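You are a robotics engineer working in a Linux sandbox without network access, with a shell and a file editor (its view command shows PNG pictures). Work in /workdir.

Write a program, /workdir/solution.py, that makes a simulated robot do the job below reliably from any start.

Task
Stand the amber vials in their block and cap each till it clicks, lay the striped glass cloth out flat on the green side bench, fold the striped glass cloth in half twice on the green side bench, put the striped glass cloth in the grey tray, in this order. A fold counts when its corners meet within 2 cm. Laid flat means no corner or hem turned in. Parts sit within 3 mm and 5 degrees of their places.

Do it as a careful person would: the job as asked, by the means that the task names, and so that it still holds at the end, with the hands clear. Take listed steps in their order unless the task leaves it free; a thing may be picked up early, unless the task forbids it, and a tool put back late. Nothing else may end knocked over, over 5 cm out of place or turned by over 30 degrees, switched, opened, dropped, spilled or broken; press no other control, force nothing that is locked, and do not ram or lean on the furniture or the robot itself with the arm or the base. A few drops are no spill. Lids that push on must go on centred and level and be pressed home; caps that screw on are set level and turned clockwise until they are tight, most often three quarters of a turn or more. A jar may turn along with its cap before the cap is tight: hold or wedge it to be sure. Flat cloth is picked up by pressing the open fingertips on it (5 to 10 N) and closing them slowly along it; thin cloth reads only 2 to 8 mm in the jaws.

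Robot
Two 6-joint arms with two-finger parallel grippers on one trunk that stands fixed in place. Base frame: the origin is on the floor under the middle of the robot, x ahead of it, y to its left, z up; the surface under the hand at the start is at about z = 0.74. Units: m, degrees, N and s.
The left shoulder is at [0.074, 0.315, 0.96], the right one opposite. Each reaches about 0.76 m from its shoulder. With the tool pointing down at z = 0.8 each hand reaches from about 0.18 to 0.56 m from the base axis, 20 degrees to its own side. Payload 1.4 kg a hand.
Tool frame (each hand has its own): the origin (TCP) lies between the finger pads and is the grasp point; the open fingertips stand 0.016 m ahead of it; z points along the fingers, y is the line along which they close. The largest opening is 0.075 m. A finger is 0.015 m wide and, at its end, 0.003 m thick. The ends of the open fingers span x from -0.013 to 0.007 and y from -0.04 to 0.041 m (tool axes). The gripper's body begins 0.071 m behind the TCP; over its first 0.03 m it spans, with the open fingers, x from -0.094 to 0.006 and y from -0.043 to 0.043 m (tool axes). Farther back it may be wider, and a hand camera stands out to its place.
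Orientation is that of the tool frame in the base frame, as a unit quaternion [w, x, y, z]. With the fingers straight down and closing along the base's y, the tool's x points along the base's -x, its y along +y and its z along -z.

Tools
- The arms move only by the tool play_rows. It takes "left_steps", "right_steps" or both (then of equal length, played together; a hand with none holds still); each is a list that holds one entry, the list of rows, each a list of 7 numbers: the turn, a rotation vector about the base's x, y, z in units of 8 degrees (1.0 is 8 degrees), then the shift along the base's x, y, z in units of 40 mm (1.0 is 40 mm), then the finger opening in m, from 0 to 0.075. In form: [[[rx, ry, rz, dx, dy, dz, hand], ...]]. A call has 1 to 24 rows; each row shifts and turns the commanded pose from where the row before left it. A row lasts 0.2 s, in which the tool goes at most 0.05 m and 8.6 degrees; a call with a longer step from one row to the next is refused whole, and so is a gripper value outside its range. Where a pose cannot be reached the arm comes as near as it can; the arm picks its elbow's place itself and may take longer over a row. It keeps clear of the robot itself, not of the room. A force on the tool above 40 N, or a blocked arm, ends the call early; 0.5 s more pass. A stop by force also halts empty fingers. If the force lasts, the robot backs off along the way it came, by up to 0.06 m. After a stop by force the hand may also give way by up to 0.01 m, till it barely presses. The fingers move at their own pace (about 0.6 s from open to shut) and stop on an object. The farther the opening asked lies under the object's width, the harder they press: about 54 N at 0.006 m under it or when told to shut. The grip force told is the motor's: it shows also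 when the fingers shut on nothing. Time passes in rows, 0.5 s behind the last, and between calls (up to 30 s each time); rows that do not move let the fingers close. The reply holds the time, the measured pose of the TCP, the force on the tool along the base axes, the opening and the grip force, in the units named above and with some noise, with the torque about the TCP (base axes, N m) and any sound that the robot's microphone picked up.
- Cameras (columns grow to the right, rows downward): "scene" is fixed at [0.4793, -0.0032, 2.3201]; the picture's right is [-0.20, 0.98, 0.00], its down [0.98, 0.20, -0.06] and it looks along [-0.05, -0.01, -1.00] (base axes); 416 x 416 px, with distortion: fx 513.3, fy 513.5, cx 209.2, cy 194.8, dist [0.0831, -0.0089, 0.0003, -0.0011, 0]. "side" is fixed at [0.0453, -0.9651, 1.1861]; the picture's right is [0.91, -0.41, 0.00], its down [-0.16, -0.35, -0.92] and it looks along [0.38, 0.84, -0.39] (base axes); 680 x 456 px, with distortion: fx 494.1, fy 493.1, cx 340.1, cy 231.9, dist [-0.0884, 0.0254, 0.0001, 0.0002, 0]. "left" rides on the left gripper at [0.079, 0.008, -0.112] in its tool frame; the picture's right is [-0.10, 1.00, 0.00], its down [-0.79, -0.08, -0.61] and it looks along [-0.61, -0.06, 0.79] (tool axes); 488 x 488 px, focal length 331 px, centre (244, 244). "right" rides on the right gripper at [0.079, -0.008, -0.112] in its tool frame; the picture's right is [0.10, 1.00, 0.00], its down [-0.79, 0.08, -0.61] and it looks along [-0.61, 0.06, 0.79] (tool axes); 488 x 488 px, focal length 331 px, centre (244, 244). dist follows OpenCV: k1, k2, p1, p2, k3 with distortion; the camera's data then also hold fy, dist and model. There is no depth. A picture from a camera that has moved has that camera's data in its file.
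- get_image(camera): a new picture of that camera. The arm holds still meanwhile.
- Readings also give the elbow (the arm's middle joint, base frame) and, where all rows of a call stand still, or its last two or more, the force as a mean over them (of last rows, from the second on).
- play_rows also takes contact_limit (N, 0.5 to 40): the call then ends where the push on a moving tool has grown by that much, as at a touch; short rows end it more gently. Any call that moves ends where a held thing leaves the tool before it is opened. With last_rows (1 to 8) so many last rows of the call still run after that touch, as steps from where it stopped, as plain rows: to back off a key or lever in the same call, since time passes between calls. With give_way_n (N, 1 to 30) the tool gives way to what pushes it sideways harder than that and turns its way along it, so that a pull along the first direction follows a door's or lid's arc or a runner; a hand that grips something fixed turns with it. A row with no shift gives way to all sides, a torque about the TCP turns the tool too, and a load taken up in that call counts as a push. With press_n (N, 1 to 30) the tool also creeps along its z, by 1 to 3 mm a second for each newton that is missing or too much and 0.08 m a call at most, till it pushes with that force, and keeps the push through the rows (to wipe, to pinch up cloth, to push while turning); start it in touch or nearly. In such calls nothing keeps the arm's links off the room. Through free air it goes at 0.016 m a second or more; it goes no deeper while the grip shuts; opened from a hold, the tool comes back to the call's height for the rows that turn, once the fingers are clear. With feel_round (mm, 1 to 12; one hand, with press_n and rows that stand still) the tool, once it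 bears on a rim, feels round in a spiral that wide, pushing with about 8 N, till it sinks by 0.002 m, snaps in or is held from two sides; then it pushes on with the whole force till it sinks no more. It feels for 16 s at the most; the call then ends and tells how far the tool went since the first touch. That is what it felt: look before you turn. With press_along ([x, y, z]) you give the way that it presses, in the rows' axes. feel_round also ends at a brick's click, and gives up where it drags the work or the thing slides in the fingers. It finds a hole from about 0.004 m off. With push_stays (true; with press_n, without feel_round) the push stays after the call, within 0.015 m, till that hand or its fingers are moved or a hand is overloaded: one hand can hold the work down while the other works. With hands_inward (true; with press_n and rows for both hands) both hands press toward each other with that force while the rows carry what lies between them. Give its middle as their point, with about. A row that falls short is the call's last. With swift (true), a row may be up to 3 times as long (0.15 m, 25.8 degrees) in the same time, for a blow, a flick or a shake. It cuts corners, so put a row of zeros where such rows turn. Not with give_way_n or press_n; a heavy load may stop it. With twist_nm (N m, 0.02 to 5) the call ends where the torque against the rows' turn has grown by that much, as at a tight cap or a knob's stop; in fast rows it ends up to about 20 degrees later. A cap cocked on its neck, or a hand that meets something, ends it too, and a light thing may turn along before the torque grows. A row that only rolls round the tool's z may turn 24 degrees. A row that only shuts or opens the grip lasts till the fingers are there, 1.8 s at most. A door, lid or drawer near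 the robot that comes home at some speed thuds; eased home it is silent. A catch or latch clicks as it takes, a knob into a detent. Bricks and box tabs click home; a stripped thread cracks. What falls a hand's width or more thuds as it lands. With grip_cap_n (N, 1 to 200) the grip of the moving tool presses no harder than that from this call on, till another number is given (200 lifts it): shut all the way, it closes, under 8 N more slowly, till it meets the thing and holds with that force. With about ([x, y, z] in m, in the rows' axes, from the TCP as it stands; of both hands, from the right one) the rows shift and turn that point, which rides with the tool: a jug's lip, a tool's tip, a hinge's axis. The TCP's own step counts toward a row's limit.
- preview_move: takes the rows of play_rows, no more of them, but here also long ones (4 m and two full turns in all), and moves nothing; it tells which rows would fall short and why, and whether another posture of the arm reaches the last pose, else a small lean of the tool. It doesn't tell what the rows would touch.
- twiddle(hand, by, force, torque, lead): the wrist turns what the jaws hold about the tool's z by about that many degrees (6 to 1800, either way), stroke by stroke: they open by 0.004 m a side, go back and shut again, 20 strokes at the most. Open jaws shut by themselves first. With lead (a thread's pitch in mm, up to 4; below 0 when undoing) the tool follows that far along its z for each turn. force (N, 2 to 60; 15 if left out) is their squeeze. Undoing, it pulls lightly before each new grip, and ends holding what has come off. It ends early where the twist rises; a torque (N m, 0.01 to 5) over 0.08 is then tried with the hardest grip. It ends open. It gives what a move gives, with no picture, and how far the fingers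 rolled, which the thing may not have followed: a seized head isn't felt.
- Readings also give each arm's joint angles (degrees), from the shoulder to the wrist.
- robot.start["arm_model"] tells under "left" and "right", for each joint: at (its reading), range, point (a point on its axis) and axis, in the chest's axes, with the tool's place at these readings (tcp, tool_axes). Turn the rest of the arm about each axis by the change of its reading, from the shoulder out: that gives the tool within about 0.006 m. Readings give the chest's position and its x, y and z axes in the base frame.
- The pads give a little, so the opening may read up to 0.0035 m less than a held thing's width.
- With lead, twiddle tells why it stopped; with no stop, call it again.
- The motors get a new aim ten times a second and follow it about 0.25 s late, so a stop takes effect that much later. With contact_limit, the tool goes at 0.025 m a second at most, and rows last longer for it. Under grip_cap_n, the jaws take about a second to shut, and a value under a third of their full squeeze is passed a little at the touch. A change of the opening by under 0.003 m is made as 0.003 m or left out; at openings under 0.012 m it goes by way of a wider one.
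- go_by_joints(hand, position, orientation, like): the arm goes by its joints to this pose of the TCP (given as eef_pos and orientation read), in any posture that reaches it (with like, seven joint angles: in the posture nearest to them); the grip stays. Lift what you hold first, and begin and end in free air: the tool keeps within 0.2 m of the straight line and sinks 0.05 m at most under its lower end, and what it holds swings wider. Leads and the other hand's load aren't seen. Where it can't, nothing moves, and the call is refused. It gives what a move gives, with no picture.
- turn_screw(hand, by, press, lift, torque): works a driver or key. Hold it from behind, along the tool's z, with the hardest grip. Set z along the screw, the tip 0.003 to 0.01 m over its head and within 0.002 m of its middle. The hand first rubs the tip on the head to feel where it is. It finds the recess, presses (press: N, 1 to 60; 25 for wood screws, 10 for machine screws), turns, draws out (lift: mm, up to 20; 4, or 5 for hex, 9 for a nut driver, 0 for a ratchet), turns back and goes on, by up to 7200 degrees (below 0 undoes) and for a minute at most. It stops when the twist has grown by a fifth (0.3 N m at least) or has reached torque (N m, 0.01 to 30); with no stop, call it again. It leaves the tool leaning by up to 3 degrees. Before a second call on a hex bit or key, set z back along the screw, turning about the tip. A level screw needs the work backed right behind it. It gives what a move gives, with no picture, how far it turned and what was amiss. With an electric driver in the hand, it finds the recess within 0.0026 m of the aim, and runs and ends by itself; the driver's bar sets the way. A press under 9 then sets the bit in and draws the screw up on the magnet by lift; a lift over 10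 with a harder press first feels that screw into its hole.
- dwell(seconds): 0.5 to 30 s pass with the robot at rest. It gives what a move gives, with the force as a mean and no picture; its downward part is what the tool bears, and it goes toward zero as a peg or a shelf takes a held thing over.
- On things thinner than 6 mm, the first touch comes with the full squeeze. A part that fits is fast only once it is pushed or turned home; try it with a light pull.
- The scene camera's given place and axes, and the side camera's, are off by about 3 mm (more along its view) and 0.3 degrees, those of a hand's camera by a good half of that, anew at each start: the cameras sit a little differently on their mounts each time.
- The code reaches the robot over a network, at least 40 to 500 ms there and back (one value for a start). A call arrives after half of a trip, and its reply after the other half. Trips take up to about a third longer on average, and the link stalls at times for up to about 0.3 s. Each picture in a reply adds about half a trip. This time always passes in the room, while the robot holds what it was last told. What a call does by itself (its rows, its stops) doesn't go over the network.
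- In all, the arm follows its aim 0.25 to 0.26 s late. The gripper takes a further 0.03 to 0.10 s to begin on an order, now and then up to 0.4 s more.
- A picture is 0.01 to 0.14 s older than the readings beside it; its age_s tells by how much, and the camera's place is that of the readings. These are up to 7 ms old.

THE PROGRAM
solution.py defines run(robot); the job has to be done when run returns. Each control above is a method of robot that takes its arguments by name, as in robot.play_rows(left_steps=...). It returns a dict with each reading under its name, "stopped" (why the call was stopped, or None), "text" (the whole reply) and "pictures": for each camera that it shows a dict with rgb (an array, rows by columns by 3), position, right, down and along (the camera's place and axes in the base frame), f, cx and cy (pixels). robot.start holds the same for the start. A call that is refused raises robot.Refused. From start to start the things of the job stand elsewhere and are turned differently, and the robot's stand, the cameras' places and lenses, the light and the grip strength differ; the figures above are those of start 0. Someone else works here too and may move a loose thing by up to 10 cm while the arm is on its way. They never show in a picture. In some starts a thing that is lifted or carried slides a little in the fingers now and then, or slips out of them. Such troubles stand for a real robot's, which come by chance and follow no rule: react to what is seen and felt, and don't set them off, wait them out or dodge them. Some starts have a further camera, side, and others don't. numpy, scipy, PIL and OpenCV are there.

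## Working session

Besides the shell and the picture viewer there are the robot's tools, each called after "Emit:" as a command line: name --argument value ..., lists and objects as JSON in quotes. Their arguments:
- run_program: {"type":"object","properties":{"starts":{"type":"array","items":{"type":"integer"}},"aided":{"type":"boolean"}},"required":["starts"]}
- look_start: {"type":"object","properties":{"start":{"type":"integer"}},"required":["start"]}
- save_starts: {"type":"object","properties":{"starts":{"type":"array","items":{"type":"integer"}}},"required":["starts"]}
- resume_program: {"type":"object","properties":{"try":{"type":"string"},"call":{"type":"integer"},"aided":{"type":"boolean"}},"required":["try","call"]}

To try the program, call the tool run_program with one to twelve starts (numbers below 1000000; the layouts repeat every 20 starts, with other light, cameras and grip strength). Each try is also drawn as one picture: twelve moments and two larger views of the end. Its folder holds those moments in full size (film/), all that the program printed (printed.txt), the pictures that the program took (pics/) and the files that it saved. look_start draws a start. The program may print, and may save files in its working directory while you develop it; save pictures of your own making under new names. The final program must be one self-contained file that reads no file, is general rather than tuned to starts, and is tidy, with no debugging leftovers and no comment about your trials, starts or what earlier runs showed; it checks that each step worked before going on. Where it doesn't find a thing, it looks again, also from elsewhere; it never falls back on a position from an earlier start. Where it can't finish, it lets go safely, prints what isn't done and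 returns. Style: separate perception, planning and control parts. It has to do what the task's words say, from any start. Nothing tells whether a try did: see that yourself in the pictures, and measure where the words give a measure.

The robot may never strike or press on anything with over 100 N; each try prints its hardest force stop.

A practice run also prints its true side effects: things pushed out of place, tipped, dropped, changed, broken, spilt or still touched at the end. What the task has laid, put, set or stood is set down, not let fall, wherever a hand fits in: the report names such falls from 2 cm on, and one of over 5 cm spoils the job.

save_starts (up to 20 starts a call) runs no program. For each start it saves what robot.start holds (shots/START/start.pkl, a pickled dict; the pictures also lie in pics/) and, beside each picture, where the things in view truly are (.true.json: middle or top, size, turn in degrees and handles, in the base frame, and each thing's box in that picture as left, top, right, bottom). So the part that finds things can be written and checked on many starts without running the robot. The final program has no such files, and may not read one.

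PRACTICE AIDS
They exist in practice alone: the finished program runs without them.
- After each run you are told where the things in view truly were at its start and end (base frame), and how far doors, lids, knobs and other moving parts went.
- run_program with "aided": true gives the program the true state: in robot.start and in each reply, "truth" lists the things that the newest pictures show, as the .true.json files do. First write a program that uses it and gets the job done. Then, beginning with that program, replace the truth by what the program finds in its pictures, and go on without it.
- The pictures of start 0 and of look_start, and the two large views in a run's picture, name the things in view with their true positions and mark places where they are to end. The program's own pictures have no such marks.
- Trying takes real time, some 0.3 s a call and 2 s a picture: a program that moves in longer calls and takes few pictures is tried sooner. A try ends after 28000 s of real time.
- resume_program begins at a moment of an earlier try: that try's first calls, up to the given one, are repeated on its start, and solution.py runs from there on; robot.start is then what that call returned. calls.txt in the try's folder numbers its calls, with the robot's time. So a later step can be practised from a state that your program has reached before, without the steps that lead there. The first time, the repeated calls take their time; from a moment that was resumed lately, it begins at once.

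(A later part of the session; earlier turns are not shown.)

```bash
cd /workdir; cat src/e_ucloth.py
```

```text
# =====================================================================================================
# The job: making room for the cloth
# =====================================================================================================

OPT = dict(press=8.0, margin=0.01, nip=0.055, thick=0.003, share=0.5, lean=35, apex=0.15, sweep=0, stow_nip=0.06, stow_thick=0.007,
           lean1=22, wide1=0.05)


class Mover:
    """Slides the tray or the block along the bench, and back again."""

    def __init__(self, tips, mark, hand):
        self.tips, self.arms, self.model, self.hand = tips, tips.arms, tips.arms.model[hand], hand
        self.mark, self.home = mark, None
        if hand == "right":
            self.name, self.size, self.top = "tray", TRAY_SIZE, TRAY_TOP - 0.01
            self.handle, self.heading, self.width = vec(0, TRAY_SIZE[1] / 2 - 0.003, BENCH_Z + 0.012), 0.0, 0.003
        else:
            self.name, self.size, self.top = "block", BLOCK_SIZE, BLOCK_TOP
            self.handle, self.heading, self.width = vec(0, 0, BENCH_Z + 0.007), -90.0, BLOCK_SIZE[0]

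    def rim(self):
        return self.mark.placed(rectangle(self.size, self.top, 0.01, 0.0)[0])

    def fits(self, view):
        view = copy.copy(view)
        view.clear = view.clear.copy()
        if self.name == "block":
            hide_vials(view, self.mark)
        return self.mark.follow(view, (14, 8, 4, 2)) > 0.5

    def find(self):
        """Looks where it stands now."""
        mark, before = self.mark, self.mark.pose
        for turn in (0, 30, -30):
            pose = gaze(self.model, at_height(before, self.top), 0.2 + 0.8 * max(self.size), turn, 0, 130)
            if pose is None:
                continue
            self.tips.go({self.hand: pose})
            view = self.arms.picture(self.hand)
            for start in (before, None):
                mark.pose = find_box(view, self.size, self.top, range(-45, 46, 5))[1] if start is None else start
                if mark.pose is not None and self.fits(view):
                    note(self.name, mark.pose, turn, start is None)
                    return
        mark.pose = before
        raise Trouble("the %s was not found" % self.name)

    def slide(self, goal):
        arms, hand, wide = self.arms, self.hand, min(self.width + 0.027, OPEN)
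        heading = nearest_heading(self.model, at_height((self.mark.pose + goal) / 2, BENCH_Z), self.heading)
        for tilt in range(0, 46, 5):
            poses = [(self.mark.placed(self.handle, (*pose, 0)) - R @ TIP, R) for pose in np.linspace(self.mark.pose, goal, 5)
                     for R in [tool_axes(np.degrees(pose[2]) + heading, tilt)]]
            if min(self.model.margin(p + z * UP, R) for p, R in poses for z in (0, 0.07)) > 3:
                break
        else:
            raise Trouble("the %s is out of reach" % self.name)
        self.tips.go({hand: (poses[0][0] + 0.035 * UP, poses[0][1])}, wide)
        arms.settle(hand, within=0.002)
        stopped = arms.move(hand, *poses[0], speed=0.04)
        if not stopped and arms.pose(hand)[0][2] < poses[0][0][2] + 0.008:
            arms.send({hand: [(*arms.told[hand], opening) for opening in (*np.linspace(wide, self.width, 4), 0, 0)]})
            note("  rim", arms.opening(hand))
            if arms.opening(hand) > max(self.width - 0.005, 0.0005):
                arms.through([{hand: pose} for pose in poses[1:]], speed=0.06)
            arms.relax(hand)
            arms.hold({hand: wide}, rows=2)
        arms.move(hand, *moved(self.model, arms.goal[hand], 0.07 * UP), speed=0.08)
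        self.mark.pose = vec(*goal)

    def bring(self, goal):
        self.home = self.mark.pose if self.home is None else self.home
        for _ in range(4):
            if norm((self.mark.pose - goal) / (0.015, 0.012, 0.08)) < 1:
                return
            self.slide(goal)
            self.find()
        raise Trouble("the %s could not be moved" % self.name)

    def put_back(self):
        if self.home is not None:
            self.find()
            self.bring(self.home)


# =====================================================================================================
# The job: the cloth
# =====================================================================================================

class ClothWork:
    """Spreads the cloth, folds it twice and puts it in the tray."""

    def __init__(self, place):
        self.arms, self.survey, self.models = place.arms, place.survey, place.models
        self.tips = Fingertips(self.arms)
        self.tray, self.block = Mover(self.tips, self.survey.tray, "right"), Mover(self.tips, self.survey.block, "left")
        self.edge = self.survey.bench.pose[0]
        self.folder = "right" if self.survey.ends[0] < -0.6 else "left"
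        self.centre = vec(max(self.edge + 0.025, 0.28) + CLOTH_WIDTH / 2, max(self.survey.ends[0] + 0.51, 0.04 * SIDE[self.folder]), BENCH_Z)

    def spot(self, ahead=0.0, left=0.0, height=0.0):
        """A point measured from the middle of the cloth's place."""
        return self.centre + (ahead, left, height)

    def make_room(self):
        """Slides the block and the tray out of the cloth's place, farther on the side of the hand that makes the second fold."""
        tray, block = self.survey.tray, self.survey.block
        left, right = (0.48, self.centre[1] - 0.32) if self.folder == "left" else (self.centre[1] + 0.28, -0.385)
        self.tips.park("left")
        if self.block.rim()[:, 1].min() < left - 0.01:
            self.block.find()
            self.block.bring(block.pose + (0, left + 0.005 - self.block.rim()[:, 1].min(), 0))
            self.tips.park("left")
        self.tray.find()
        goal = vec(max(self.edge + 0.18, 0.44), max(right - TRAY_SIZE[1] / 2, self.survey.ends[0] + 0.105), 0)
        if self.tray.rim()[:, 1].max() > goal[1] + TRAY_SIZE[1] / 2 + 0.01 or norm((tray.pose - goal) / (0.05, 0.1, 0.3)) > 1:
            self.tray.bring(goal)

    def room(self):
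        posts = [(x, y, 0.026, VIAL_TOP) for x, y, _ in self.survey.block.placed(hole_centres())]
        return Room(posts + [(x, y, 0.004, TRAY_TOP) for x, y, _ in self.tray.rim()], self.survey)

    def nearer_hand(self, point):
        return min(HANDS, key=lambda hand: self.models[hand].distance(point))

    def views(self, targets, rest=1):
        """Pictures from above of {hand: point}."""
        poses = {h: gaze(self.models[h], p, 0.42, -self.models[h].radial(p), 0, 110) for h, p in targets.items()}
        poses = {hand: pose for hand, pose in poses.items() if pose is not None}
        if poses:
            self.tips.go(poses)
            self.arms.hold(dict.fromkeys(poses, OPEN), rows=rest)
        return [self.arms.picture(hand) for hand in poses]

    def look(self, shift=0.0):
        """Maps the cloth, looking on where its outline runs out of sight or where it is not found."""
        views = [view for ahead, rest in ((-0.11, 7), (0.09, 1))
                 for view in self.views({h: self.spot(ahead, 0.17 * SIDE[h] + shift) for h in HANDS}, rest)]
        elsewhere = [at_height(self.survey.tray.pose, BENCH_Z), self.spot(0, 0.45), self.spot(-0.22), self.spot(0.25)]
        for _ in range(6):
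            seen = ClothMap(views, self.survey)
            if not seen.found() or self.survey.tray.covers(seen.outline, TRAY_SIZE, 0.015).sum() > 25:
                seen = ClothMap(views, self.survey, in_tray=True)
            unseen = seen.unseen_rim() if seen.found() else []
            if seen.found() and len(unseen) < 8 or not seen.found() and not elsewhere:
                break
            target = unseen[len(unseen) // 2] if seen.found() else elsewhere.pop(0)
            hand = self.nearer_hand(target)
            self.tips.park(other(hand))
            views += self.views({hand: target}, 4)
        show(seen, "look", views)
        if not seen.found():
            raise Trouble("the cloth was not found")
        return seen

    # ----- spreading -----

    def lay(self, paths, speed=0.2):
        """Takes the hanging cloth to the start of the paths, lets it come to rest and lays it."""
        self.tips.carry({h: shifted(path[0], 0.01 * UP) for h, path in paths.items()}, speed=0.12)
        self.arms.hold(dict.fromkeys(paths, 0.0), rows=4)
        self.tips.carry(*[dict(zip(paths, places)) for places in zip(*paths.values())][1:], speed=speed)

    def trail(self, hand):
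        """Lets the cloth hang from one hand and lays it out in a line, so that its lowest corner shows."""
        tips, side, model = self.tips, SIDE[hand], self.models[hand]
        end = turned(model, self.centre + (0.11, 0.24 * side, 0), 0.0)
        for back in np.arange(0.2, -0.1, -0.02):
            way = end[:3] - vec(max(self.edge + 0.08, 0.3), self.centre[1] - back * side, BENCH_Z)
            path = plan_lay(end, unit(way), 0.55, norm(way))
            if reachable(model, path):
                break
        tips.park(other(hand))
        tips.carry({hand: shifted(end, (0.4 - end[0], 0.1 * side - end[1], 0.4)) if tips.tip(hand)[2] > BENCH_Z + 0.2
                    else np.r_[at_height(tips.tip(hand), BENCH_Z + 0.3), tips.angles[hand][0], 0, 0]},
                   {hand: shifted(path[0], 0.11 * unit(way) + 0.02 * UP)})
        self.lay({hand: path})
        tips.release(hand)

    def hang(self, places, wide):
        """Pinches the cloth with one hand and trails it. Tells where that hand let go."""
        (hand,) = places
        self.tips.park(other(hand))
        self.tips.pinch(places, wide + 0.005)
        self.trail(hand)
        return at_height(self.tips.tip(hand), BENCH_Z)

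    def pair(self, centre, apart, headings, tilt=0.0):
        return {h: turned(self.models[h], centre + SIDE[h] * apart / 2 * LEFT, headings[h], tilt) for h in HANDS}

    def stretch(self, height, headings):
        """Lifts the cloth with both hands and parts them until it is taut. Tells how far apart they then are."""
        tips, centre, apart = self.tips, self.spot(-0.03, 0, height), self.tips.apart() - 0.025
        between = (tips.tip("left") + tips.tip("right") + centre) / 3
        tips.carry({h: shifted(tips.place(h), 0.06 * UP + 0.008 * unit(between - tips.tip(h))) for h in HANDS},
                   self.pair(centre, apart, headings))
        while tips.apart() > apart - 0.014 and apart < 0.6:
            apart += 0.025
            tips.carry(self.pair(centre, apart, headings))
        note("  taut %.3f %.3f" % (apart, tips.apart()))
        return tips.apart()

    def lay_pair(self, ends, way, top, speed=0.2, lean=0.0):
        """Lays what hangs from both hands, with as long a run as the arms and the bench allow."""
        farthest = min(0.76, self.edge + BENCH_DEPTH - 0.05)
        for run in np.arange(top + 0.17, 0.1, -0.015):
            paths = {h: plan_lay(ends[h], way, top, run, lean) for h in HANDS}
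            if all(0.19 < paths[h][0][0] < farthest and reachable(self.models[h], paths[h]) for h in HANDS):
                break
        note("  lay", way[0], "top %.3f run %.3f" % (top, run))
        self.lay(paths, speed)

    def spread_by(self, grasp, places, wide):
        """Takes the cloth by two tips, stretches it and lays it so that it trails."""
        tips = self.tips
        tips.pinch(places, wide)
        headings = {h: places[h][3] + grasp.turn(h) for h in HANDS}
        apart = self.stretch(0.36 if grasp.side else 0.42, headings)
        way = 1 if grasp.side < 0 else -1
        end = self.spot(way * (CLOTH_WIDTH / 2 - 0.02), 0.0 if grasp.side else -0.02)
        ends = self.pair(end, apart + 0.012 * abs(grasp.side), headings)
        self.lay_pair(ends, way * AHEAD, 0.31 if grasp.side or apart < 0.5 else 0.26)
        if grasp.side:
            tips.smooth_out(HANDS, wide)
        else:
            tips.release(*HANDS)

    def spread(self, seen, shunned):
        """Works the cloth from a heap to a diagonal, from there to a long edge, and by its edges till it lies flat."""
        best, stale, diagonals, misses, held = 0.0, 0, 0, 0, None
        for step in range(30):
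            quad = Quad(seen)
            tell_quad(quad)
            if quad.is_flat():
                return quad
            best, stale = max(best, seen.area), 0 if seen.area > best + 0.04 else stale + 1
            edges = [grasp for grasp in edge_grasps(seen) if stale < (7 if grasp.merit > 2 else 3)]
            pairs = far_grasps(seen) if diagonals < 2 and (step or seen.area > 0.4) else []
            choice, wide = None, 0.045 + 0.012 * (misses % 3)
            for grasps in (edges, pairs, single_grasps(seen, self.models, held)):
                choice = choice or plan_grasp(self.models, self.room(), grasps, shunned, 0.62 * wide)
            if choice is None:
                raise Trouble("the cloth is out of reach")
            grasp, places = choice
            mark_places(places); vary("edge" if grasp.side else "pair" if len(places) > 1 else "hang", grasp)
            try:
                held = self.spread_by(grasp, places, wide) if len(places) > 1 else self.hang(places, wide)
                best, diagonals, misses, shunned = best * abs(grasp.side), (diagonals + 1) * (len(places) > 1 and not grasp.side), 0, []
            except Trouble as trouble:
                note("TROUBLE", trouble)
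                misses, shunned = misses + 1, shunned + [tip.point for tip in grasp.tips.values()]
                self.let_go()
            seen = self.look()
        raise Trouble("the cloth could not be laid flat")

    # ----- folding and putting away -----

    def fold_lengthwise(self, quad):
        """Lifts the cloth by the middles of its short hems and lays it down doubled, the crease toward the robot."""
        tips, ends, wide = self.tips, quad.crease_line(), OPT["wide1"]
        left = unit(ends["left"] - ends["right"])
        places = {h: bench_place(self.models[h], ends[h] - 0.02 * SIDE[h] * left, bearing(-SIDE[h] * left)) for h in HANDS}
        if any(place is None for place in places.values()):
            raise Trouble("the cloth's short hems are out of reach")
        mark_places(places); note("  midline", [np.round(ends[h][:2] * 1e3).tolist() for h in HANDS])
        tips.pinch(places, wide)
        hang, apart = (CLOTH_WIDTH - wide) / 2, norm((places["left"] - places["right"])[:3]) + 0.004
        crease = vec(max(self.edge + 0.03, 0.3), 0.1 * SIDE[self.folder], BENCH_Z)
        ends = self.pair(crease, apart, {h: -90 * SIDE[h] for h in HANDS}, PINCH_TILT)
        tips.carry({h: shifted(tips.place(h), (hang + 0.02) * UP) for h in HANDS}, speed=0.1)
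        truth("turned", None)
        self.lay_pair(ends, -AHEAD, hang + 0.008, 0.12, OPT["lean1"])
        tips.release(*HANDS)

    def fold_across(self, quad):
        """Nips the end of the doubled cloth that is farther from the folding hand, and lays it on the other end."""
        tips, hand, side = self.tips, self.folder, SIDE[self.folder]
        (edge, inward), (hem, back) = quad.end(-side, OPT["share"]), quad.end(side, OPT["share"])
        nip = Nip(self.models[hand], edge, inward, OPT["thick"], OPT["nip"])
        tips.nip(hand, nip)
        start = shifted(nip.place, nip.wide / 2 * inward)
        end = vec(*(hem + nip.depth * back), start[3] + wrap(bearing(-back) - bearing(inward)), start[4], 0)
        mark_places({0: nip.place, 1: end}); note("  nip", np.round(edge * 1e3), np.round(hem * 1e3), np.round(start, 3), np.round(end, 3))
        path = [{hand: place} for place in plan_turnover(start, end, -nip.sense * OPT["lean"])]
        tips.carry(*path[:2], speed=0.12)
        truth("turned", hand)
        tips.carry(*path[2:], speed=0.1)
        self.arms.settle(hand, within=0.002)
        truth("laid", hand); note("  at", np.round((tips.tip(hand) - end[:3]) * 1e3))
        if OPT["sweep"]:
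            self.arms.send({hand: [(*self.arms.told[hand], opening) for opening in (0.008, 0.016)]})
            tips.through([{hand: moved(self.models[hand], self.arms.goal[hand], 0.004 * UP - (nip.depth + 0.005) * back)}], 0.06)
        tips.release(hand)

    def stow(self, quad):
        """Nips the folded cloth by its last crease and draws it over the tray's rim into the tray."""
        tips, tray = self.tips, self.survey.tray
        self.tray.find()
        nip = Nip(self.models["right"], *quad.end(-SIDE[self.folder]), OPT["stow_thick"], OPT["stow_nip"])
        tips.nip("right", nip)
        mark_places({0: nip.place})
        heading, tilt = np.degrees(tray.pose[2]) - 90, nip.place[4]
        path = [vec(*tray.placed((-nip.sense * along, -0.008, BENCH_Z + height)), heading, tilt, nip.sense * roll)
                for along, height, roll in ((-0.2, 0.26, 0), (-0.2, 0.225, 0), (-0.09, 0.17, 0), (0, 0.09, 10), (0.12 - nip.depth, 0.022, 15))]
        tips.carry({"right": shifted(tips.place("right"), 0.08 * nip.inward + 0.24 * UP)}, {"right": path[0]}, speed=0.12)
        truth("carried", "right")
        tips.carry(*[{"right": place} for place in path[1:]], speed=0.1)
        truth("laid", "right")
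        tips.release("right")

    def let_go(self):
        """After a step that did not work: lays down what is held, and frees the hands."""
        arms, tips = self.arms, self.tips
        holders, shut = [hand for hand in HANDS if tips.holds(hand)], [hand for hand in HANDS if arms.jaws[hand] == 0]
        try:
            if holders and max(tips.tip(hand)[2] for hand in holders) < BENCH_Z + 0.05:
                tips.smooth_out(shut, 0.05)
            elif len(holders) == 1:
                self.trail(holders[0])
            elif holders:
                pairs = [self.pair(self.spot(ahead, 0, height), max(tips.apart() - 0.02, 0.24), dict.fromkeys(HANDS, 0.0))
                         for ahead, height in ((-0.07, 0.35), (0.1, 0.015))]
                tips.carry(*pairs)
        except Trouble as trouble:
            note("TROUBLE in let_go", trouble)
        low = [hand for hand in HANDS if arms.jaws[hand] == 0]
        if low:
            tips.release(*low)
```

```bash
cd /workdir; cat src/d_ctrl.py src/d_ucloth.py
```

```text
# =====================================================================================================
# Control
# =====================================================================================================

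ROW_SHIFT, ROW_TURN, ROW_TIME, ROWS_PER_CALL = 0.04, 8.0, 0.2, 24
JOINT_STIFFNESS = vec(80, 80, 80, 10, 10, 10)


class Trouble(Exception):
    """A step that did not work."""


class Friction:
    """How far an arm's joints trail their command: by an offset, and by a lag against the way each last moved."""

    def __init__(self):
        self.state = np.column_stack([np.zeros(6), np.radians([0.18, 0.8, 0.55, 0.4, 0.35, 0.3])])
        self.doubt = np.tile(np.diag(np.radians([0.3, 0.1]) ** 2), (6, 1, 1))
        self.side = np.zeros(6)

    def commands(self, at, command, path):
        """Joint commands with which joints that stand at these angles follow the path."""
        commands = []
        for wanted in path:
            moving = np.abs(wanted - at) > np.radians(0.06)
            self.side, at = np.where(moving, np.sign(wanted - at), self.side), np.where(moving, wanted, at)
            command = np.where(moving, wanted + self.state[:, 0] + self.side * self.state[:, 1], command)
            commands.append(command)
        return commands

    def blur(self, degrees):
        self.doubt[:, 0, 0] += np.radians(degrees) ** 2

    def learn(self, trail):
        for j in np.nonzero(self.side)[0]:
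            slope = vec(1, self.side[j])
            gain = self.doubt[j] @ slope / (slope @ self.doubt[j] @ slope + np.radians(0.18) ** 2)
            self.state[j] += gain * (trail[j] - slope @ self.state[j])
            self.doubt[j] += np.diag(np.radians([0.04, 0.01]) ** 2) - np.outer(gain, slope @ self.doubt[j])


class Arms:
    """Moves the two hands. All poses are true ones; the arm models turn them into the robot's own."""

    def __init__(self, robot):
        self.robot, self.reading, self.heard = robot, robot.start, ""
        self.model = {h: ArmModel(robot.start, h) for h in HANDS}
        self.friction = {h: Friction() for h in HANDS}
        self.told = {h: self.read(h) for h in HANDS}
        self.goal = {h: self.pose(h) for h in HANDS}
        self.jaws = {h: OPEN for h in HANDS}

    def read(self, hand):
        w, x, y, z = self.reading[hand + "_orientation"]
        return np.array(self.reading[hand + "_eef_pos"], float), Rotation.from_quat([x, y, z, w]).as_matrix()

    def joints(self, hand):
        return self.model[hand].solve(*self.read(hand))[0]

    def pose(self, hand):
        return self.model[hand].pose(self.joints(hand))

    def opening(self, hand):
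        return float(self.reading[hand + "_opening"])

    def force(self, hand):
        return np.array(self.reading.get(hand + "_mean force", self.reading[hand + "_force"]), float)

    def picture(self, camera, **options):
        picture = self.robot.get_image(camera=camera)["pictures"][camera]
        return HandView(picture, self.model[camera], self.opening(camera), **options) if camera in HANDS else View(picture)

    def send(self, tracks, **options):
        """Plays one commanded (position, axes, opening) per row and hand. Tells why it stopped, if it did."""
        rows, paths = {h: [] for h in tracks}, {h: [self.told[h]] for h in tracks}
        for row in zip(*tracks.values()):
            steps = {h: (rotvec(R @ paths[h][-1][1].T), p - paths[h][-1][0]) for h, (p, R, _) in zip(tracks, row)}
            longest = max(max(np.degrees(norm(turn)) / 8.5, norm(shift) / 0.049) for turn, shift in steps.values())
            parts = int(longest) + 1
            for (hand, (turn, shift)), (_, _, jaws) in list(zip(steps.items(), row)) * parts:
                values = *np.degrees(turn) / parts / ROW_TURN, *shift / parts / ROW_SHIFT, np.clip(jaws, 0, OPEN)
                rows[hand].append([round(float(v), 6) for v in values])
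                paths[hand].append((paths[hand][-1][0] + shift / parts, rot(turn / parts) @ paths[hand][-1][1]))
        count, self.heard = len(next(iter(rows.values()))), ""
        size = int(np.ceil(count / np.ceil(count / ROWS_PER_CALL)))
        for first in range(0, count, size):
            self.reading = self.robot.play_rows(**{h + "_steps": [rows[h][first:first + size]] for h in rows}, **options)
            self.heard += self.reading["text"]
            for hand in rows:
                self.jaws[hand], self.told[hand] = rows[hand][first:first + size][-1][6], paths[hand][first:first + size + 1][-1]
            stopped = self.reading["stopped"] or next((key for key in self.reading if "out of reach" in key), None)
            if stopped:
                self.relax(*rows)
                return stopped
        return None

    def relax(self, *hands):
        """Makes the pose that a hand has got to its command and its goal, so that it no longer presses or pulls."""
        for hand in hands:
            at, self.told[hand] = self.reading, self.read(hand)
            try:
                self.reading = self.robot.go_by_joints(hand=hand, position=at[hand + "_eef_pos"],
                                                       orientation=at[hand + "_orientation"], like=at[hand + "_joint angles"])
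            except self.robot.Refused:
                self.friction[hand].blur(1.0)
            self.goal[hand], self.friction[hand].side = self.pose(hand), np.zeros(6)

    def follow(self, tracks, **options):
        """Leads the hands along true (position, axes, opening) rows, allowing for the joints' friction."""
        commanded = {}
        for hand, track in tracks.items():
            model, path = self.model[hand], [self.model[hand].joints(p, R) for p, R, _ in track]
            commands = self.friction[hand].commands(self.joints(hand), model.solve(*self.told[hand])[0], path)
            commanded[hand] = [(*model.forward(q), row[2]) for q, row in zip(commands, track)]
            self.friction[hand].blur(0.1 * min(norm(path[-1] - self.joints(hand)), 1.0))
            self.goal[hand] = track[-1][:2]
        return self.send(commanded, **options)

    def through(self, stations, speed=0.2, **options):
        """Moves through stations, each {hand: (position, axes[, opening])}; the hands arrive together."""
        return self.follow(plan_rows(self.model, self.goal, self.jaws, stations, speed), **options)

    def move(self, hand, p, R=None, jaws=None, **options):
        R = self.goal[hand][1] if R is None else R
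        return self.through([{hand: (p, R, self.jaws[hand] if jaws is None else jaws)}], **options)

    def shift(self, hand, by, **options):
        return self.move(hand, self.goal[hand][0] + by, **options)

    def hold(self, jaws, rows=1, **options):
        """Keeps the commands and sets the {hand: opening}."""
        return self.send({h: [(*self.told[h], jaws[h])] * rows for h in jaws}, **options)

    def settle(self, *hands, within=0.001, tries=2):
        """Brings hands that are in free air closer to their goals."""
        for attempt in range(tries + 1):
            tracks = {}
            for hand in hands:
                self.friction[hand].learn(self.model[hand].solve(*self.told[hand])[0] - self.joints(hand))
                (p, R), (goal, axes) = self.pose(hand), self.goal[hand]
                if norm(p - goal) > within or norm(rotvec(R @ axes.T)) > 12 * within:
                    tracks[hand] = [(goal, axes, self.jaws[hand])]
            if not tracks or attempt == tries or self.follow(tracks):
                return

    def lead(self, hand, force):
        """By how much the joints' commands must lead the joints for this force at the TCP."""
        points, axes, tcp, _ = self.model[hand].chain(self.joints(hand))
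        return np.cross(axes, tcp - points) @ force / JOINT_STIFFNESS

    def push(self, forces, rows=4):
        """Adds {hand: force} to what the hands exert."""
        tracks = {}
        for hand, force in forces.items():
            model, lead = self.model[hand], self.lead(hand, force)
            told = model.solve(*self.told[hand])[0]
            tracks[hand] = [(*model.forward(told + lead * min(k / rows, 1)), self.jaws[hand]) for k in range(1, rows + 2)]
        return self.send(tracks)

    def feel_down(self, hand, newtons):
        """Presses what is held down and feels round until it sinks."""
        if not self.hold({hand: self.jaws[hand]}, rows=2, press_n=newtons, press_along=[0, 0, -1], feel_round=5):
            self.relax(hand)


class Fingertips:
    """Pinches cloth, carries it and lets it go."""

    def __init__(self, arms):
        self.arms, self.angles = arms, {hand: np.zeros(3) for hand in HANDS}

    def place(self, hand):
        p, R = self.arms.goal[hand]
        return vec(*(p + R @ TIP), *self.angles[hand])

    def tip(self, hand):
        p, R = self.arms.pose(hand)
        return p + R @ TIP

    def apart(self):
        return norm(self.tip("left") - self.tip("right"))

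    def holds(self, hand):
        return self.arms.jaws[hand] == 0 and self.arms.opening(hand) > 0.0002

    def through(self, stations, speed):
        stopped = self.arms.through(stations, speed=speed)
        if stopped:
            raise Trouble("the hands were stopped: " + stopped)

    def go(self, poses, jaws=OPEN):
        """Takes empty hands to {hand: pose}, well above all that is on the bench."""
        arms, height = self.arms, BENCH_Z + 0.12

        def high(hand, pose):
            return pose if pose[0][2] > height - 0.01 else moved(arms.model[hand], pose, (height - pose[0][2]) * UP)

        stations = [{h: high(h, arms.goal[h]) for h in poses if arms.goal[h][0][2] <= height - 0.01},
                    {h: (*high(h, pose), jaws) for h, pose in poses.items()},
                    {h: pose for h, pose in poses.items() if pose[0][2] <= height - 0.01}]
        self.through([station for station in stations if station], 0.22)

    def park(self, *hands):
        self.go({hand: lookout(self.arms.model[hand], 45, 45) for hand in hands})

    def carry(self, *stops, speed=0.15):
        """Moves hands that hold the cloth through stops, each {hand: place}."""
        arms, hands = self.arms, list(stops[0])
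        places = {h: np.array([self.place(h)] + [stop[h] for stop in stops]) for h in hands}
        steps = [np.diff(places[h], axis=0) for h in hands]
        seconds = np.max([np.maximum(np.linalg.norm(s[:, :3], axis=1) / speed, np.linalg.norm(s[:, 3:], axis=1) / 35)
                          for s in steps], axis=0)
        counts = np.maximum(np.ceil(seconds / ROW_TIME), 1).astype(int)
        poses = {h: plan_carry(arms.model[h], arms.goal[h], places[h], counts) for h in hands}
        if any(track is None for track in poses.values()):
            note(places)
            raise Trouble("a place is out of reach")
        self.angles.update({h: places[h][-1, 3:] for h in hands})
        stopped = arms.follow({h: [(p, R, 0.0) for p, R in poses[h]] for h in hands})
        if stopped:
            raise Trouble("the hands were stopped: " + stopped)
        if not all(map(self.holds, hands)):
            raise Trouble("the cloth slipped out of the fingers")

    def over(self, places, height):
        """The poses at this height over {hand: place}."""
        poses = {h: exact_pose(place) for h, place in places.items()}
        return {h: (p + height * UP, R) if height < 0.021 else moved(self.arms.model[h], (p, R), height * UP)
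                for h, (p, R) in poses.items()}

    def hover(self, places, wide):
        """Brings the open fingertips close over {hand: place}."""
        self.go(self.over(places, 0.05), wide)
        self.through([self.over(places, 0.015)], 0.1)
        self.arms.settle(*places, within=0.002)

    def rub(self, places, first, last, newtons, sweep=0 * UP):
        """Presses the fingertips down, slowly changes their opening, and lifts them a little.

        Two hands meanwhile move along the line between them, so that they neither pull nor push the cloth there."""
        arms, drift = self.arms, dict.fromkeys(places, sweep)
        for hand in places if len(places) > 1 else ():
            way = unit((places[other(hand)] - places[hand])[:3])
            drift[hand] = (first - last) / 2 * abs(direction(places[hand][3] + 90) @ way) * way
        self.through([self.over(places, -0.001)], 0.04)
        arms.push({h: -newtons * UP for h in places}, rows=2)
        note("  pressed", *[(h[0], np.round((self.tip(h) - places[h][:3]) * 1e3), np.round(places[h][3:5]), float(arms.force(h)[2]), round(float(arms.reading[h + '_ft_torque'] @ direction(places[h][3])), 2)) for h in places])
        parts = np.r_[np.linspace(0, 1, int(abs(last - first) / 0.007) + 2)[1:], 1, 1]
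        if arms.send({h: [(arms.told[h][0] + s * drift[h], arms.told[h][1], first + s * (last - first)) for s in parts] for h in places}):
            arms.push({h: -newtons * UP for h in places}, rows=2)
            arms.hold({h: last for h in places}, rows=4)
        closed(self, places, last)
        self.through([self.over({h: shifted(place, drift[h]) for h, place in places.items()}, 0.02)], 0.06)
        self.angles.update({h: place[3:] for h, place in places.items()})

    def pinch(self, places, wide, newtons=8.0, sweep=0 * UP):
        self.hover(places, wide)
        self.rub(places, wide, 0.0, newtons, sweep)
        note("  lifted", *[(h[0], self.arms.opening(h)) for h in places])
        if not all(map(self.holds, places)):
            raise Trouble("the fingers did not catch the cloth")

    def nip(self, hand, nip):
        if nip.place is None:
            raise Trouble("the cloth's edge is out of reach")
        self.park(other(hand))
        self.pinch({hand: nip.place}, nip.wide, OPT["press"], (nip.wide / 2 + 0.005) * nip.inward)

    def smooth_out(self, hands, wide):
        """Lets go of cloth that is held just over the bench, and draws out the pleat that the pinch made."""
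        places = {h: bench_place(self.arms.model[h], at_height(self.place(h), BENCH_Z), *self.angles[h][:2]) for h in hands}
        if any(place is None for place in places.values()):
            return self.release(*hands)
        self.through([self.over(places, 0.008)], 0.06)
        self.rub(places, 0.0, wide, 5.0)

    def release(self, *hands):
        """Opens the fingers and draws them back."""
        arms = self.arms
        arms.send({h: [(*arms.told[h], opening) for opening in (0.008, 0.016, 0.025)] for h in hands})
        arms.through([{h: moved(arms.model[h], arms.goal[h], 0.02 * UP - 0.035 * arms.goal[h][1][:, 2]) for h in hands}], speed=0.1)
```

```bash
cd /workdir; cat src/c_uplan.py src/a_geom.py
```

```text
# =====================================================================================================
# Planning: holding cloth. A place is (x, y, z, heading, tilt, roll) of a hand's fingertips.
# =====================================================================================================

TIP = vec(0.003, 0.0, 0.016)
AHEAD, LEFT = vec(1, 0, 0), vec(0, 1, 0)
SIDE = {"left": 1.0, "right": -1.0}
MOST_TWIST, PINCH_TILT = 108.0, 18.0


def other(hand):
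    return HANDS[1 - HANDS.index(hand)]


def shifted(place, by):
    return place + np.r_[by, 0, 0, 0]


def least_angle(model, tip, axes_at, most):
    """The smallest angle at which the arm reaches the tip with these axes, or None."""
    def reached(angle):
        R = axes_at(angle)
        return model.margin(tip - R @ TIP, R) > 3

    good = next((angle for angle in sorted(range(-30, most + 1, 5), key=abs) if reached(angle)), None)
    if good:
        bad = good - 5 * np.sign(good)
        for _ in range(4):
            good, bad = ((good + bad) / 2, bad) if reached((good + bad) / 2) else (good, (good + bad) / 2)
    return good


def bench_place(model, point, heading, tilt=None, roll=0.0):
    """The place on this point with a tilt as near to the wished one as the arm reaches, or None.

    Tilted fingertips catch cloth better, but close to the robot the wrist has no room for that."""
    tilt = np.interp(point[0], (0.25, 0.31), (0, PINCH_TILT)) if tilt is None else tilt
    beyond = at_height(point + 0.012 * direction(model.radial(point)), BENCH_Z + 0.02)
    extra = least_angle(model, beyond, lambda angle: tool_axes(heading, tilt + angle, roll), int(50 - tilt))
    return None if extra is None else vec(*point[:3], heading, tilt + extra, roll)


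def nearest_heading(model, point, heading):
    """The heading or its opposite, whichever twists the wrist less."""
    return model.radial(point) + wrap(2 * (heading - model.radial(point))) / 2


def leaning(model, tip, axes):
    """The pose with the fingertips here and these axes, but leaning away from the arm's base as far as it must."""
    axis = np.cross(direction(model.radial(tip)), UP)

    def axes_at(angle):
        return rot(np.radians(angle) * axis) @ axes

    angle = least_angle(model, tip, axes_at, 45 if tip[2] < BENCH_Z + 0.04 else 100)
    return None if angle is None else (tip - axes_at(angle) @ TIP, axes_at(angle))


def carry_pose(model, place):
    return leaning(model, place[:3], tool_axes(*place[3:]))


def moved(model, pose, by):
    """The pose shifted by so much, leaning if it must."""
    p, R = pose
    return leaning(model, p + R @ TIP + by, R) or (p + by, R)


def turned(model, point, heading, tilt=0.0):
    """The place at this point whose heading is as near to the given one as the wrist allows."""
    radial = model.radial(point)
    return vec(*point, radial + np.clip(heading - radial, -MOST_TWIST, MOST_TWIST), tilt, 0)


def reachable(model, places):
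    return all(carry_pose(model, place) is not None for a, b in zip(places, places[1:]) for place in np.linspace(a, b, 4))


def plan_carry(model, start, stops, counts):
    """Poses from the start pose through the places, with so many rows from each to the next; None if out of reach."""
    places = np.vstack([np.linspace(a, b, count + 1)[1:] for a, b, count in zip(stops, stops[1:], counts)])
    poses = [carry_pose(model, place) for place in np.vstack([stops[0], places])]
    if any(pose is None for pose in poses):
        return None
    first = rotvec(start[1] @ poses[0][1].T)
    fade = min(1 + np.degrees(norm(first)) / 5, len(places))
    axes = [rot(first * max(1 - row / fade, 0)) @ R for row, (_, R) in enumerate(poses)][1:]
    return [(place[:3] - R @ TIP, R) for place, R in zip(places, axes)]


def plan_pinch(model, room, point, wish, turn=0.0):
    """(cost, place) for a pinch at the point that closes about across the wished heading and is then turned by so much."""
    cloud, best = hand_cloud(model, 0.06), (np.inf, None)
    for change, flip in ((change, flip) for change in sorted(range(-90, 91, 15), key=abs) for flip in (0, 180)):
        twist = wrap(wish + change + flip - model.radial(point))
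        cost = (change / 30) ** 2 + abs(twist) / 300 + max(abs(twist) - 100, abs(twist + turn) - 100, 0) / 20
        place = bench_place(model, point, model.radial(point) + twist) if cost < best[0] else None
        if place is not None and point[0] - 0.022 * abs(direction(place[3])[1]) > room.wall - BENCH_DEPTH + 0.003:
            gap = room.clearance(point + (cloud - TIP) @ tool_axes(*place[3:]).T)
            cost += abs(place[4] - PINCH_TILT) / 25 + (3 * max(1 - gap / 0.01, 0)) ** 2
            best = (cost, place) if cost < best[0] else best
    return best


class Nip:
    """A grip on all layers at an edge: one fingertip pins them, and the other sweeps the edge up against it."""

    def __init__(self, model, edge, inward, thickness, wide):
        self.wide, self.depth, self.inward = wide, wide - OPT["margin"], inward
        heading = nearest_heading(model, edge, bearing(inward) + 90)
        self.sense = np.sign(inward @ direction(heading + 90))
        middle = edge + (self.depth - wide / 2) * inward + thickness / 2 * UP
        roll = self.sense * np.degrees(np.arcsin(thickness / wide))
        places = [bench_place(model, point, heading, roll=roll) for point in (middle, middle + wide / 2 * inward)]
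        self.place = None if any(place is None for place in places) else vec(*middle, *max(places, key=lambda place: place[4])[3:])


def plan_turnover(start, end, lean):
    """Places for carrying an end of the cloth over onto the other end, the fingers coming to point back at the crease."""
    return [start + share * (end - start) + (0, 0, height, 0, 0, share * lean)
            for share, height in zip((0.25, 0.5, 0.75, 0.92, 1), np.r_[OPT["apex"] * vec(0.63, 1, 0.67), 0.042, 0.011])]


def plan_lay(end, way, top, run, lean=0.0):
    """Places for laying what hangs from this height, as the fingertips go so far along the way to the end.

    The path is shallowest where the cloth touches down, so that its hem trails and does not curl under."""
    roll = lean * np.sign(np.cross(way, direction(end[3]))[2])
    return [shifted(end, height * UP - back * way) + (0, 0, 0, 0, 0, share * roll) for back, height, share in
            ((run, top, 0), (0.55 * run + 0.014, 0.64 * top + 0.01, 0), (0.03, 0.027, 0.9), (0, 0.008 + 0.0002 * lean, 1))]


def exact_pose(place):
    R = tool_axes(*place[3:])
    return place[:3] - R @ TIP, R


def arm_gap(models, places):
    """The least distance between the two arms with the fingertips at these places or close over them."""
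    gaps = []
    for height in (0.0, 0.06):
        left, right = (models[h].balls(*exact_pose(shifted(places[h], height * UP))) for h in HANDS)
        gaps.append((np.linalg.norm(left[:, None, :3] - right[:, :3], axis=2) - left[:, 3:] - right[:, 3]).min())
    return min(gaps)


# =====================================================================================================
# Planning: where to take the cloth next in order to spread it
# =====================================================================================================

class Grasp:
    """Tips of the cloth to be pinched, {hand: tip}. For a long edge, side is 1 if the cloth lies beyond it, else -1."""

    def __init__(self, merit, tips, side=0):
        self.merit, self.tips, self.side = merit, tips, side

    def turn(self, hand):
        """How far the hand must turn, after the pinch, for the cloth to hang untwisted from left to right."""
        tip, across = self.tips[hand], self.tips[other(hand)].point - self.tips[hand].point
        return wrap(-90 * SIDE[hand] - bearing(tip.long if self.side and tip.is_corner() and tip.long @ across > 0 else across))


def tip_pairs(seen):
    return [dict(left=a, right=b) for a in seen.tips for b in seen.tips if a.point[1] - b.point[1] > 0.2]


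def edge_grasps(seen):
    """The long edges that show: by two like corners, or by a corner and the tip toward which its hem runs."""
    for tips in tip_pairs(seen):
        corner, end = sorted(tips.values(), key=lambda tip: -tip.match)
        way, length = unit(end.point - corner.point), norm(end.point - corner.point)
        if not corner.is_corner() or not 0.28 < length < 0.505:
            continue
        across = np.cross(unit(tips["left"].point - tips["right"].point), UP)
        side = np.sign((corner.short - corner.long * (corner.short @ way)) @ across)
        hem = max(seen.shows_hem(corner.point, end.point, side * across),
                  seen.shows_hem(corner.point, corner.point + 0.33 * corner.long, corner.short) - 0.2)
        askew = np.degrees(np.arccos(np.clip(corner.long @ way, -1, 1)))
        if end.is_corner() and end.red_hem == corner.red_hem and end.long @ way < 0 and askew < 60 and hem > 0.1:
            yield Grasp(1 + corner.match + 2 * end.match + hem / 2 - 2 * abs(length - CLOTH_LENGTH), tips, side)
        elif end.match < 0.8 and askew < 25 and hem > 0.4 and length > 0.34:
            yield Grasp(corner.match + hem - 5 * abs(length - CLOTH_LENGTH) - askew / 50, tips, side)


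def far_grasps(seen):
    """Pairs of tips that lie far apart."""
    return [Grasp(10 * length + 0.4 * sum(tip.is_corner() for tip in tips.values()), tips) for tips in tip_pairs(seen)
            for length in [norm(tips["left"].point - tips["right"].point)] if length > 0.32]


def single_grasps(seen, models, last):
    """Single tips: corners and those that stick out far, but not the one that was held last."""
    middle = seen.cells.mean(axis=0)
    return [Grasp(10 * norm(tip.point - (middle if last is None else last)) + tip.is_corner(), {hand: tip})
            for tip in seen.tips for hand in [min(HANDS, key=lambda hand: models[hand].distance(tip.point))]]


def plan_grasp(models, room, grasps, shunned, depth):
    """(grasp, {hand: place}) for the best of the grasps that the hands can make, or None."""
    def worth(grasp):
        return grasp.merit - sum(norm(tip.point - point) < 0.025 for tip in grasp.tips.values() for point in shunned) / 2

    best = (-np.inf, None)
    for grasp in sorted(grasps, key=worth, reverse=True)[:8]:
        if worth(grasp) > best[0]:
            plans = {hand: plan_pinch(models[hand], room, tip.point + depth * tip.inward, bearing(tip.inward),
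                                      grasp.turn(hand) if len(grasp.tips) > 1 else 0.0) for hand, tip in grasp.tips.items()}
            places, cost = {hand: plan[1] for hand, plan in plans.items()}, sum(plan[0] for plan in plans.values())
            if cost < 25 and (len(places) == 1 or arm_gap(models, places) > 0.012) and worth(grasp) - cost / 15 > best[0]:
                best = (worth(grasp) - cost / 15, (grasp, places))
    return best[1]
import copy
from functools import cached_property

import cv2
import numpy as np
from scipy import ndimage
from scipy.optimize import least_squares, linear_sum_assignment
from scipy.spatial.transform import Rotation

# =====================================================================================================
# Geometry and kinematics
# =====================================================================================================

HANDS = ("left", "right")
BENCH_Z = 0.74
OPEN = 0.075
UP = np.array([0.0, 0.0, 1.0])
DOWN = np.diag([-1.0, 1.0, -1.0])
MOST_ELBOW_BEND = 144.0

# The balls (x, y, z, radius in mm) round the upper arm, the forearm, the wrist and the hand that the arms keep apart.
ARM_BALLS = (((41, 0, 156, 50), (13, -1, 250, 62)),
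             ((-32, 50, 21, 42), (-19, -68, 40, 20), (-56, -1, 139, 45), (-47, -51, 254, 11)),
             ((12, 0, 11, 56), (-45, -2, 70, 46)),
             ((-25, -27, -117, 4), (-38, 4, -118, 5), (98, -11, -112, 11), (-122, 51, -59, 2), (-63, -29, -93, 16),
              (-44, -20, 25, 21)))


def vec(*values):
    return np.array(values, float)


def unit(v):
    v = np.asarray(v, float)
    return v / max(np.linalg.norm(v), 1e-12)


def unit_rows(rows):
    return rows / np.maximum(np.linalg.norm(rows, axis=1, keepdims=True), 1e-12)


def norm(v):
    return float(np.linalg.norm(v))


def at_height(p, z):
    return vec(p[0], p[1], z)


def rot(v):
    return cv2.Rodrigues(np.asarray(v, float))[0]


def rotvec(R):
    return Rotation.from_matrix(R).as_rotvec()


def wrap(degrees):
    return (degrees + 180.0) % 360.0 - 180.0


def bearing(v):
    return float(np.degrees(np.arctan2(v[1], v[0])))


def direction(degrees):
    return vec(np.cos(np.radians(degrees)), np.sin(np.radians(degrees)), 0.0)


def tool_axes(heading, tilt=0.0, roll=0.0):
    """Fingers down, swung by tilt toward the heading (where the hand camera looks), rolled about the heading."""
    h, t, r = np.radians([heading, tilt, roll])
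    return rot([0, 0, h]) @ rot([r, 0, 0]) @ rot([0, -t, 0]) @ DOWN


class Kinematics:
    """One arm's joint chain, from the arm model that the robot reports."""

    def __init__(self, model, chest):
        used = [0, 1, 3, 4, 5, 6]
        points = np.array(model["point"], float)[used] + chest
        axes = np.array([unit(model["axis"][i]) for i in used])
        tcp, R = np.array(model["tcp"], float) + chest, np.array(model["tool_axes"], float).T
        for j, angle in enumerate(np.radians(np.array(model["at"])[used])):
            back = rot(-angle * axes[j])
            points[j + 1:] = points[j] + (points[j + 1:] - points[j]) @ back.T
            axes[j + 1:] = axes[j + 1:] @ back.T
            tcp, R = points[j] + back @ (tcp - points[j]), back @ R
        self.points, self.axes, self.tcp, self.R = points, np.round(axes), tcp, np.round(R)
        self.limits = np.radians(np.array(model["range"], float)[used])
        self.limits[2, 1] = np.radians(MOST_ELBOW_BEND)
        self.base = points[0, :2]
        self.wrist = vec(points[5, 0], points[0, 1], points[5, 2])
        self.wrist_in_tool = self.R.T @ (self.wrist - tcp)

    def chain(self, q):
        """Joint points, joint axes, TCP and tool axes at joint angles q (radians)."""
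        R, shift = np.eye(3), np.zeros(3)
        points, axes = np.empty((6, 3)), np.empty((6, 3))
        for j in range(6):
            points[j], axes[j] = R @ self.points[j] + shift, R @ self.axes[j]
            R = R @ rot(q[j] * self.axes[j])
            shift = points[j] - R @ self.points[j]
        return points, axes, R @ self.tcp + shift, R @ self.R

    def forward(self, q):
        return self.chain(q)[2:]

    def solve(self, p, R, offsets=0.0):
        """Joint angles for a tool pose, and how far (degrees) the tightest joint stays inside its range."""
        P = self.points
        wrist = p + R @ self.wrist_in_tool
        out = wrist[:2] - self.base
        swing = np.arctan2(out[1], out[0])
        local = rot([0, 0, -swing]) @ R
        pitch = np.arctan2(local[0, 2], local[2, 2]) % (2 * np.pi)
        yaw = np.arccos(np.clip(local[1, 2] * self.R[1, 2], -1, 1))
        rest = (rot([0, pitch, 0]) @ rot(yaw * self.axes[4])).T @ local @ self.R.T
        roll = np.arctan2(rest[0, 2], rest[0, 0])
        last = self.wrist[2] - P[3, 2]
        r = np.hypot(*out) - (P[1, 0] - P[0, 0]) - last * np.sin(pitch)
        z = wrist[2] - P[1, 2] - last * np.cos(pitch)
        upper, fore = P[2, 2] - P[1, 2], np.hypot(*(P[3] - P[2])[[0, 2]])
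        cosine = (r * r + z * z - upper ** 2 - fore ** 2) / (2 * upper * fore)
        bend = np.arccos(np.clip(cosine, -1, 1))
        shoulder = np.arctan2(r, z) - np.arctan2(fore * np.sin(bend), upper + fore * np.cos(bend))
        elbow = bend - np.arctan2(*(P[3] - P[2])[[0, 2]])
        q = vec(swing * self.axes[0, 2], shoulder, elbow, pitch - shoulder - elbow, yaw, roll)
        read = q - offsets
        margin = min((read - self.limits[:, 0]).min(), (self.limits[:, 1] - read).min(), (bend - 0.2) / 2)
        return q, float(np.degrees(margin)) - 100 * max(cosine - 1, 0)

    def balls(self, p, R):
        """The arm at this tool pose as balls (x, y, z, radius)."""
        q = self.solve(p, R)[0]
        points, turn, frames = self.chain(q)[0], rot(q[0] * self.axes[0]), []
        for j in (1, 2, 3):
            turn = turn @ rot(q[j] * self.axes[j])
            frames.append((points[j], turn))
        return np.vstack([np.column_stack([origin + balls[:, :3] @ axes.T, balls[:, 3]])
                          for (origin, axes), link in zip(frames + [(p, R)], ARM_BALLS) for balls in [np.array(link) / 1000]])

    def radial(self, p):
        return bearing(np.asarray(p)[:2] - self.base)

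    def distance(self, p):
        return norm(np.asarray(p)[:2] - self.base)


class ArmModel(Kinematics):
    """Kinematics with what calibration finds: joint offsets, sag, the camera's seat and the error at mid-reach."""

    USUAL = np.r_[np.radians([0, -0.3, 0.8, 0, 0, 0, 0.45, 0.15]), np.zeros(9)]
    SPREAD = np.r_[np.radians([0.6, 0.5, 0.8, 2.0, 2.0, 2.0, 0.25, 0.15]), 0.0018, 0.0018, 0.0025, [0.003] * 3,
                   [0.002] * 3]

    def __init__(self, start, hand):
        super().__init__(start["arm_model"][hand], np.array(start["chest position"], float))
        picture, model = start["pictures"][hand], start["arm_model"][hand]
        tool = Rotation.from_matrix(np.array(model["tool_axes"], float).T).as_matrix()
        camera = Rotation.from_matrix(np.column_stack([picture[k] for k in ("right", "down", "along")])).as_matrix()
        self.seat = tool.T @ (np.array(picture["position"]) - start[hand + "_eef_pos"]), tool.T @ camera
        self.errors = self.USUAL.copy()
        self.middle = vec(self.base[0] + 0.39, self.base[1], 0.8)
        self.middle_joints, self.shifts = self.solve(self.middle, DOWN)[0], {}

    def shift(self):
        """The offset of the whole arm with which its error at mid-reach is the calibrated one."""
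        key, q = self.errors[:8].tobytes(), self.middle_joints
        if key not in self.shifts:
            self.shifts = {key: self.middle - self.forward(q + self.deviation(q))[0]}
        return self.shifts[key] + self.errors[14:]

    def deviation(self, q):
        e = self.errors
        return e[:6] + vec(0, e[6] * (np.sin(q[1]) - 0.6), 0, e[7] * np.tanh(4 * np.sin(q[1:4].sum())), 0, 0)

    def pose(self, q):
        """The tool's true pose at the joint readings q."""
        p, R = self.forward(q + self.deviation(q))
        return p + self.shift(), R

    def joints(self, p, R):
        """The joint readings at which the tool truly has this pose."""
        q = self.solve(p - self.shift(), R)[0]
        return q - self.deviation(q - self.deviation(q))

    def margin(self, p, R):
        return self.solve(p - self.shift(), R, self.errors[:6])[1]

    def true_seat(self):
        return self.seat[0] + self.seat[1] @ self.errors[8:11], self.seat[1] @ rot(self.errors[11:14])

    def camera(self, p, R):
        position, axes = self.true_seat()
        return p + R @ position, R @ axes


FINGERTIPS = np.array([[0.004, -0.0395, 0.0139], [0.004, 0.0395, 0.0139]])


def gripper_slabs(opening):
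    """The fingers and the gripper's body as convex pieces of eight corners each, in the tool's axes."""
    fin = [(0.016, -0.007, 0.003), (-0.004, -0.024, 0.009), (-0.026, -0.05, 0.017), (-0.045, -0.094, 0.028),
           (-0.058, -0.094, 0.028)]
    slabs = [[(x, side * (opening / 2 + y), z) for z, far, thick in pair for x in (0.007, far) for y in (0, thick)]
             for pair in zip(fin, fin[1:]) for side in (-1, 1)]
    for zs, half in (((-0.056, -0.068), opening / 2 + 0.028), ((-0.068, -0.085), 0.048)):
        slabs.append([(x, y, z) for z in zs for x in (0.007, -0.094) for y in (-half, half)])
    return np.array(slabs)
```

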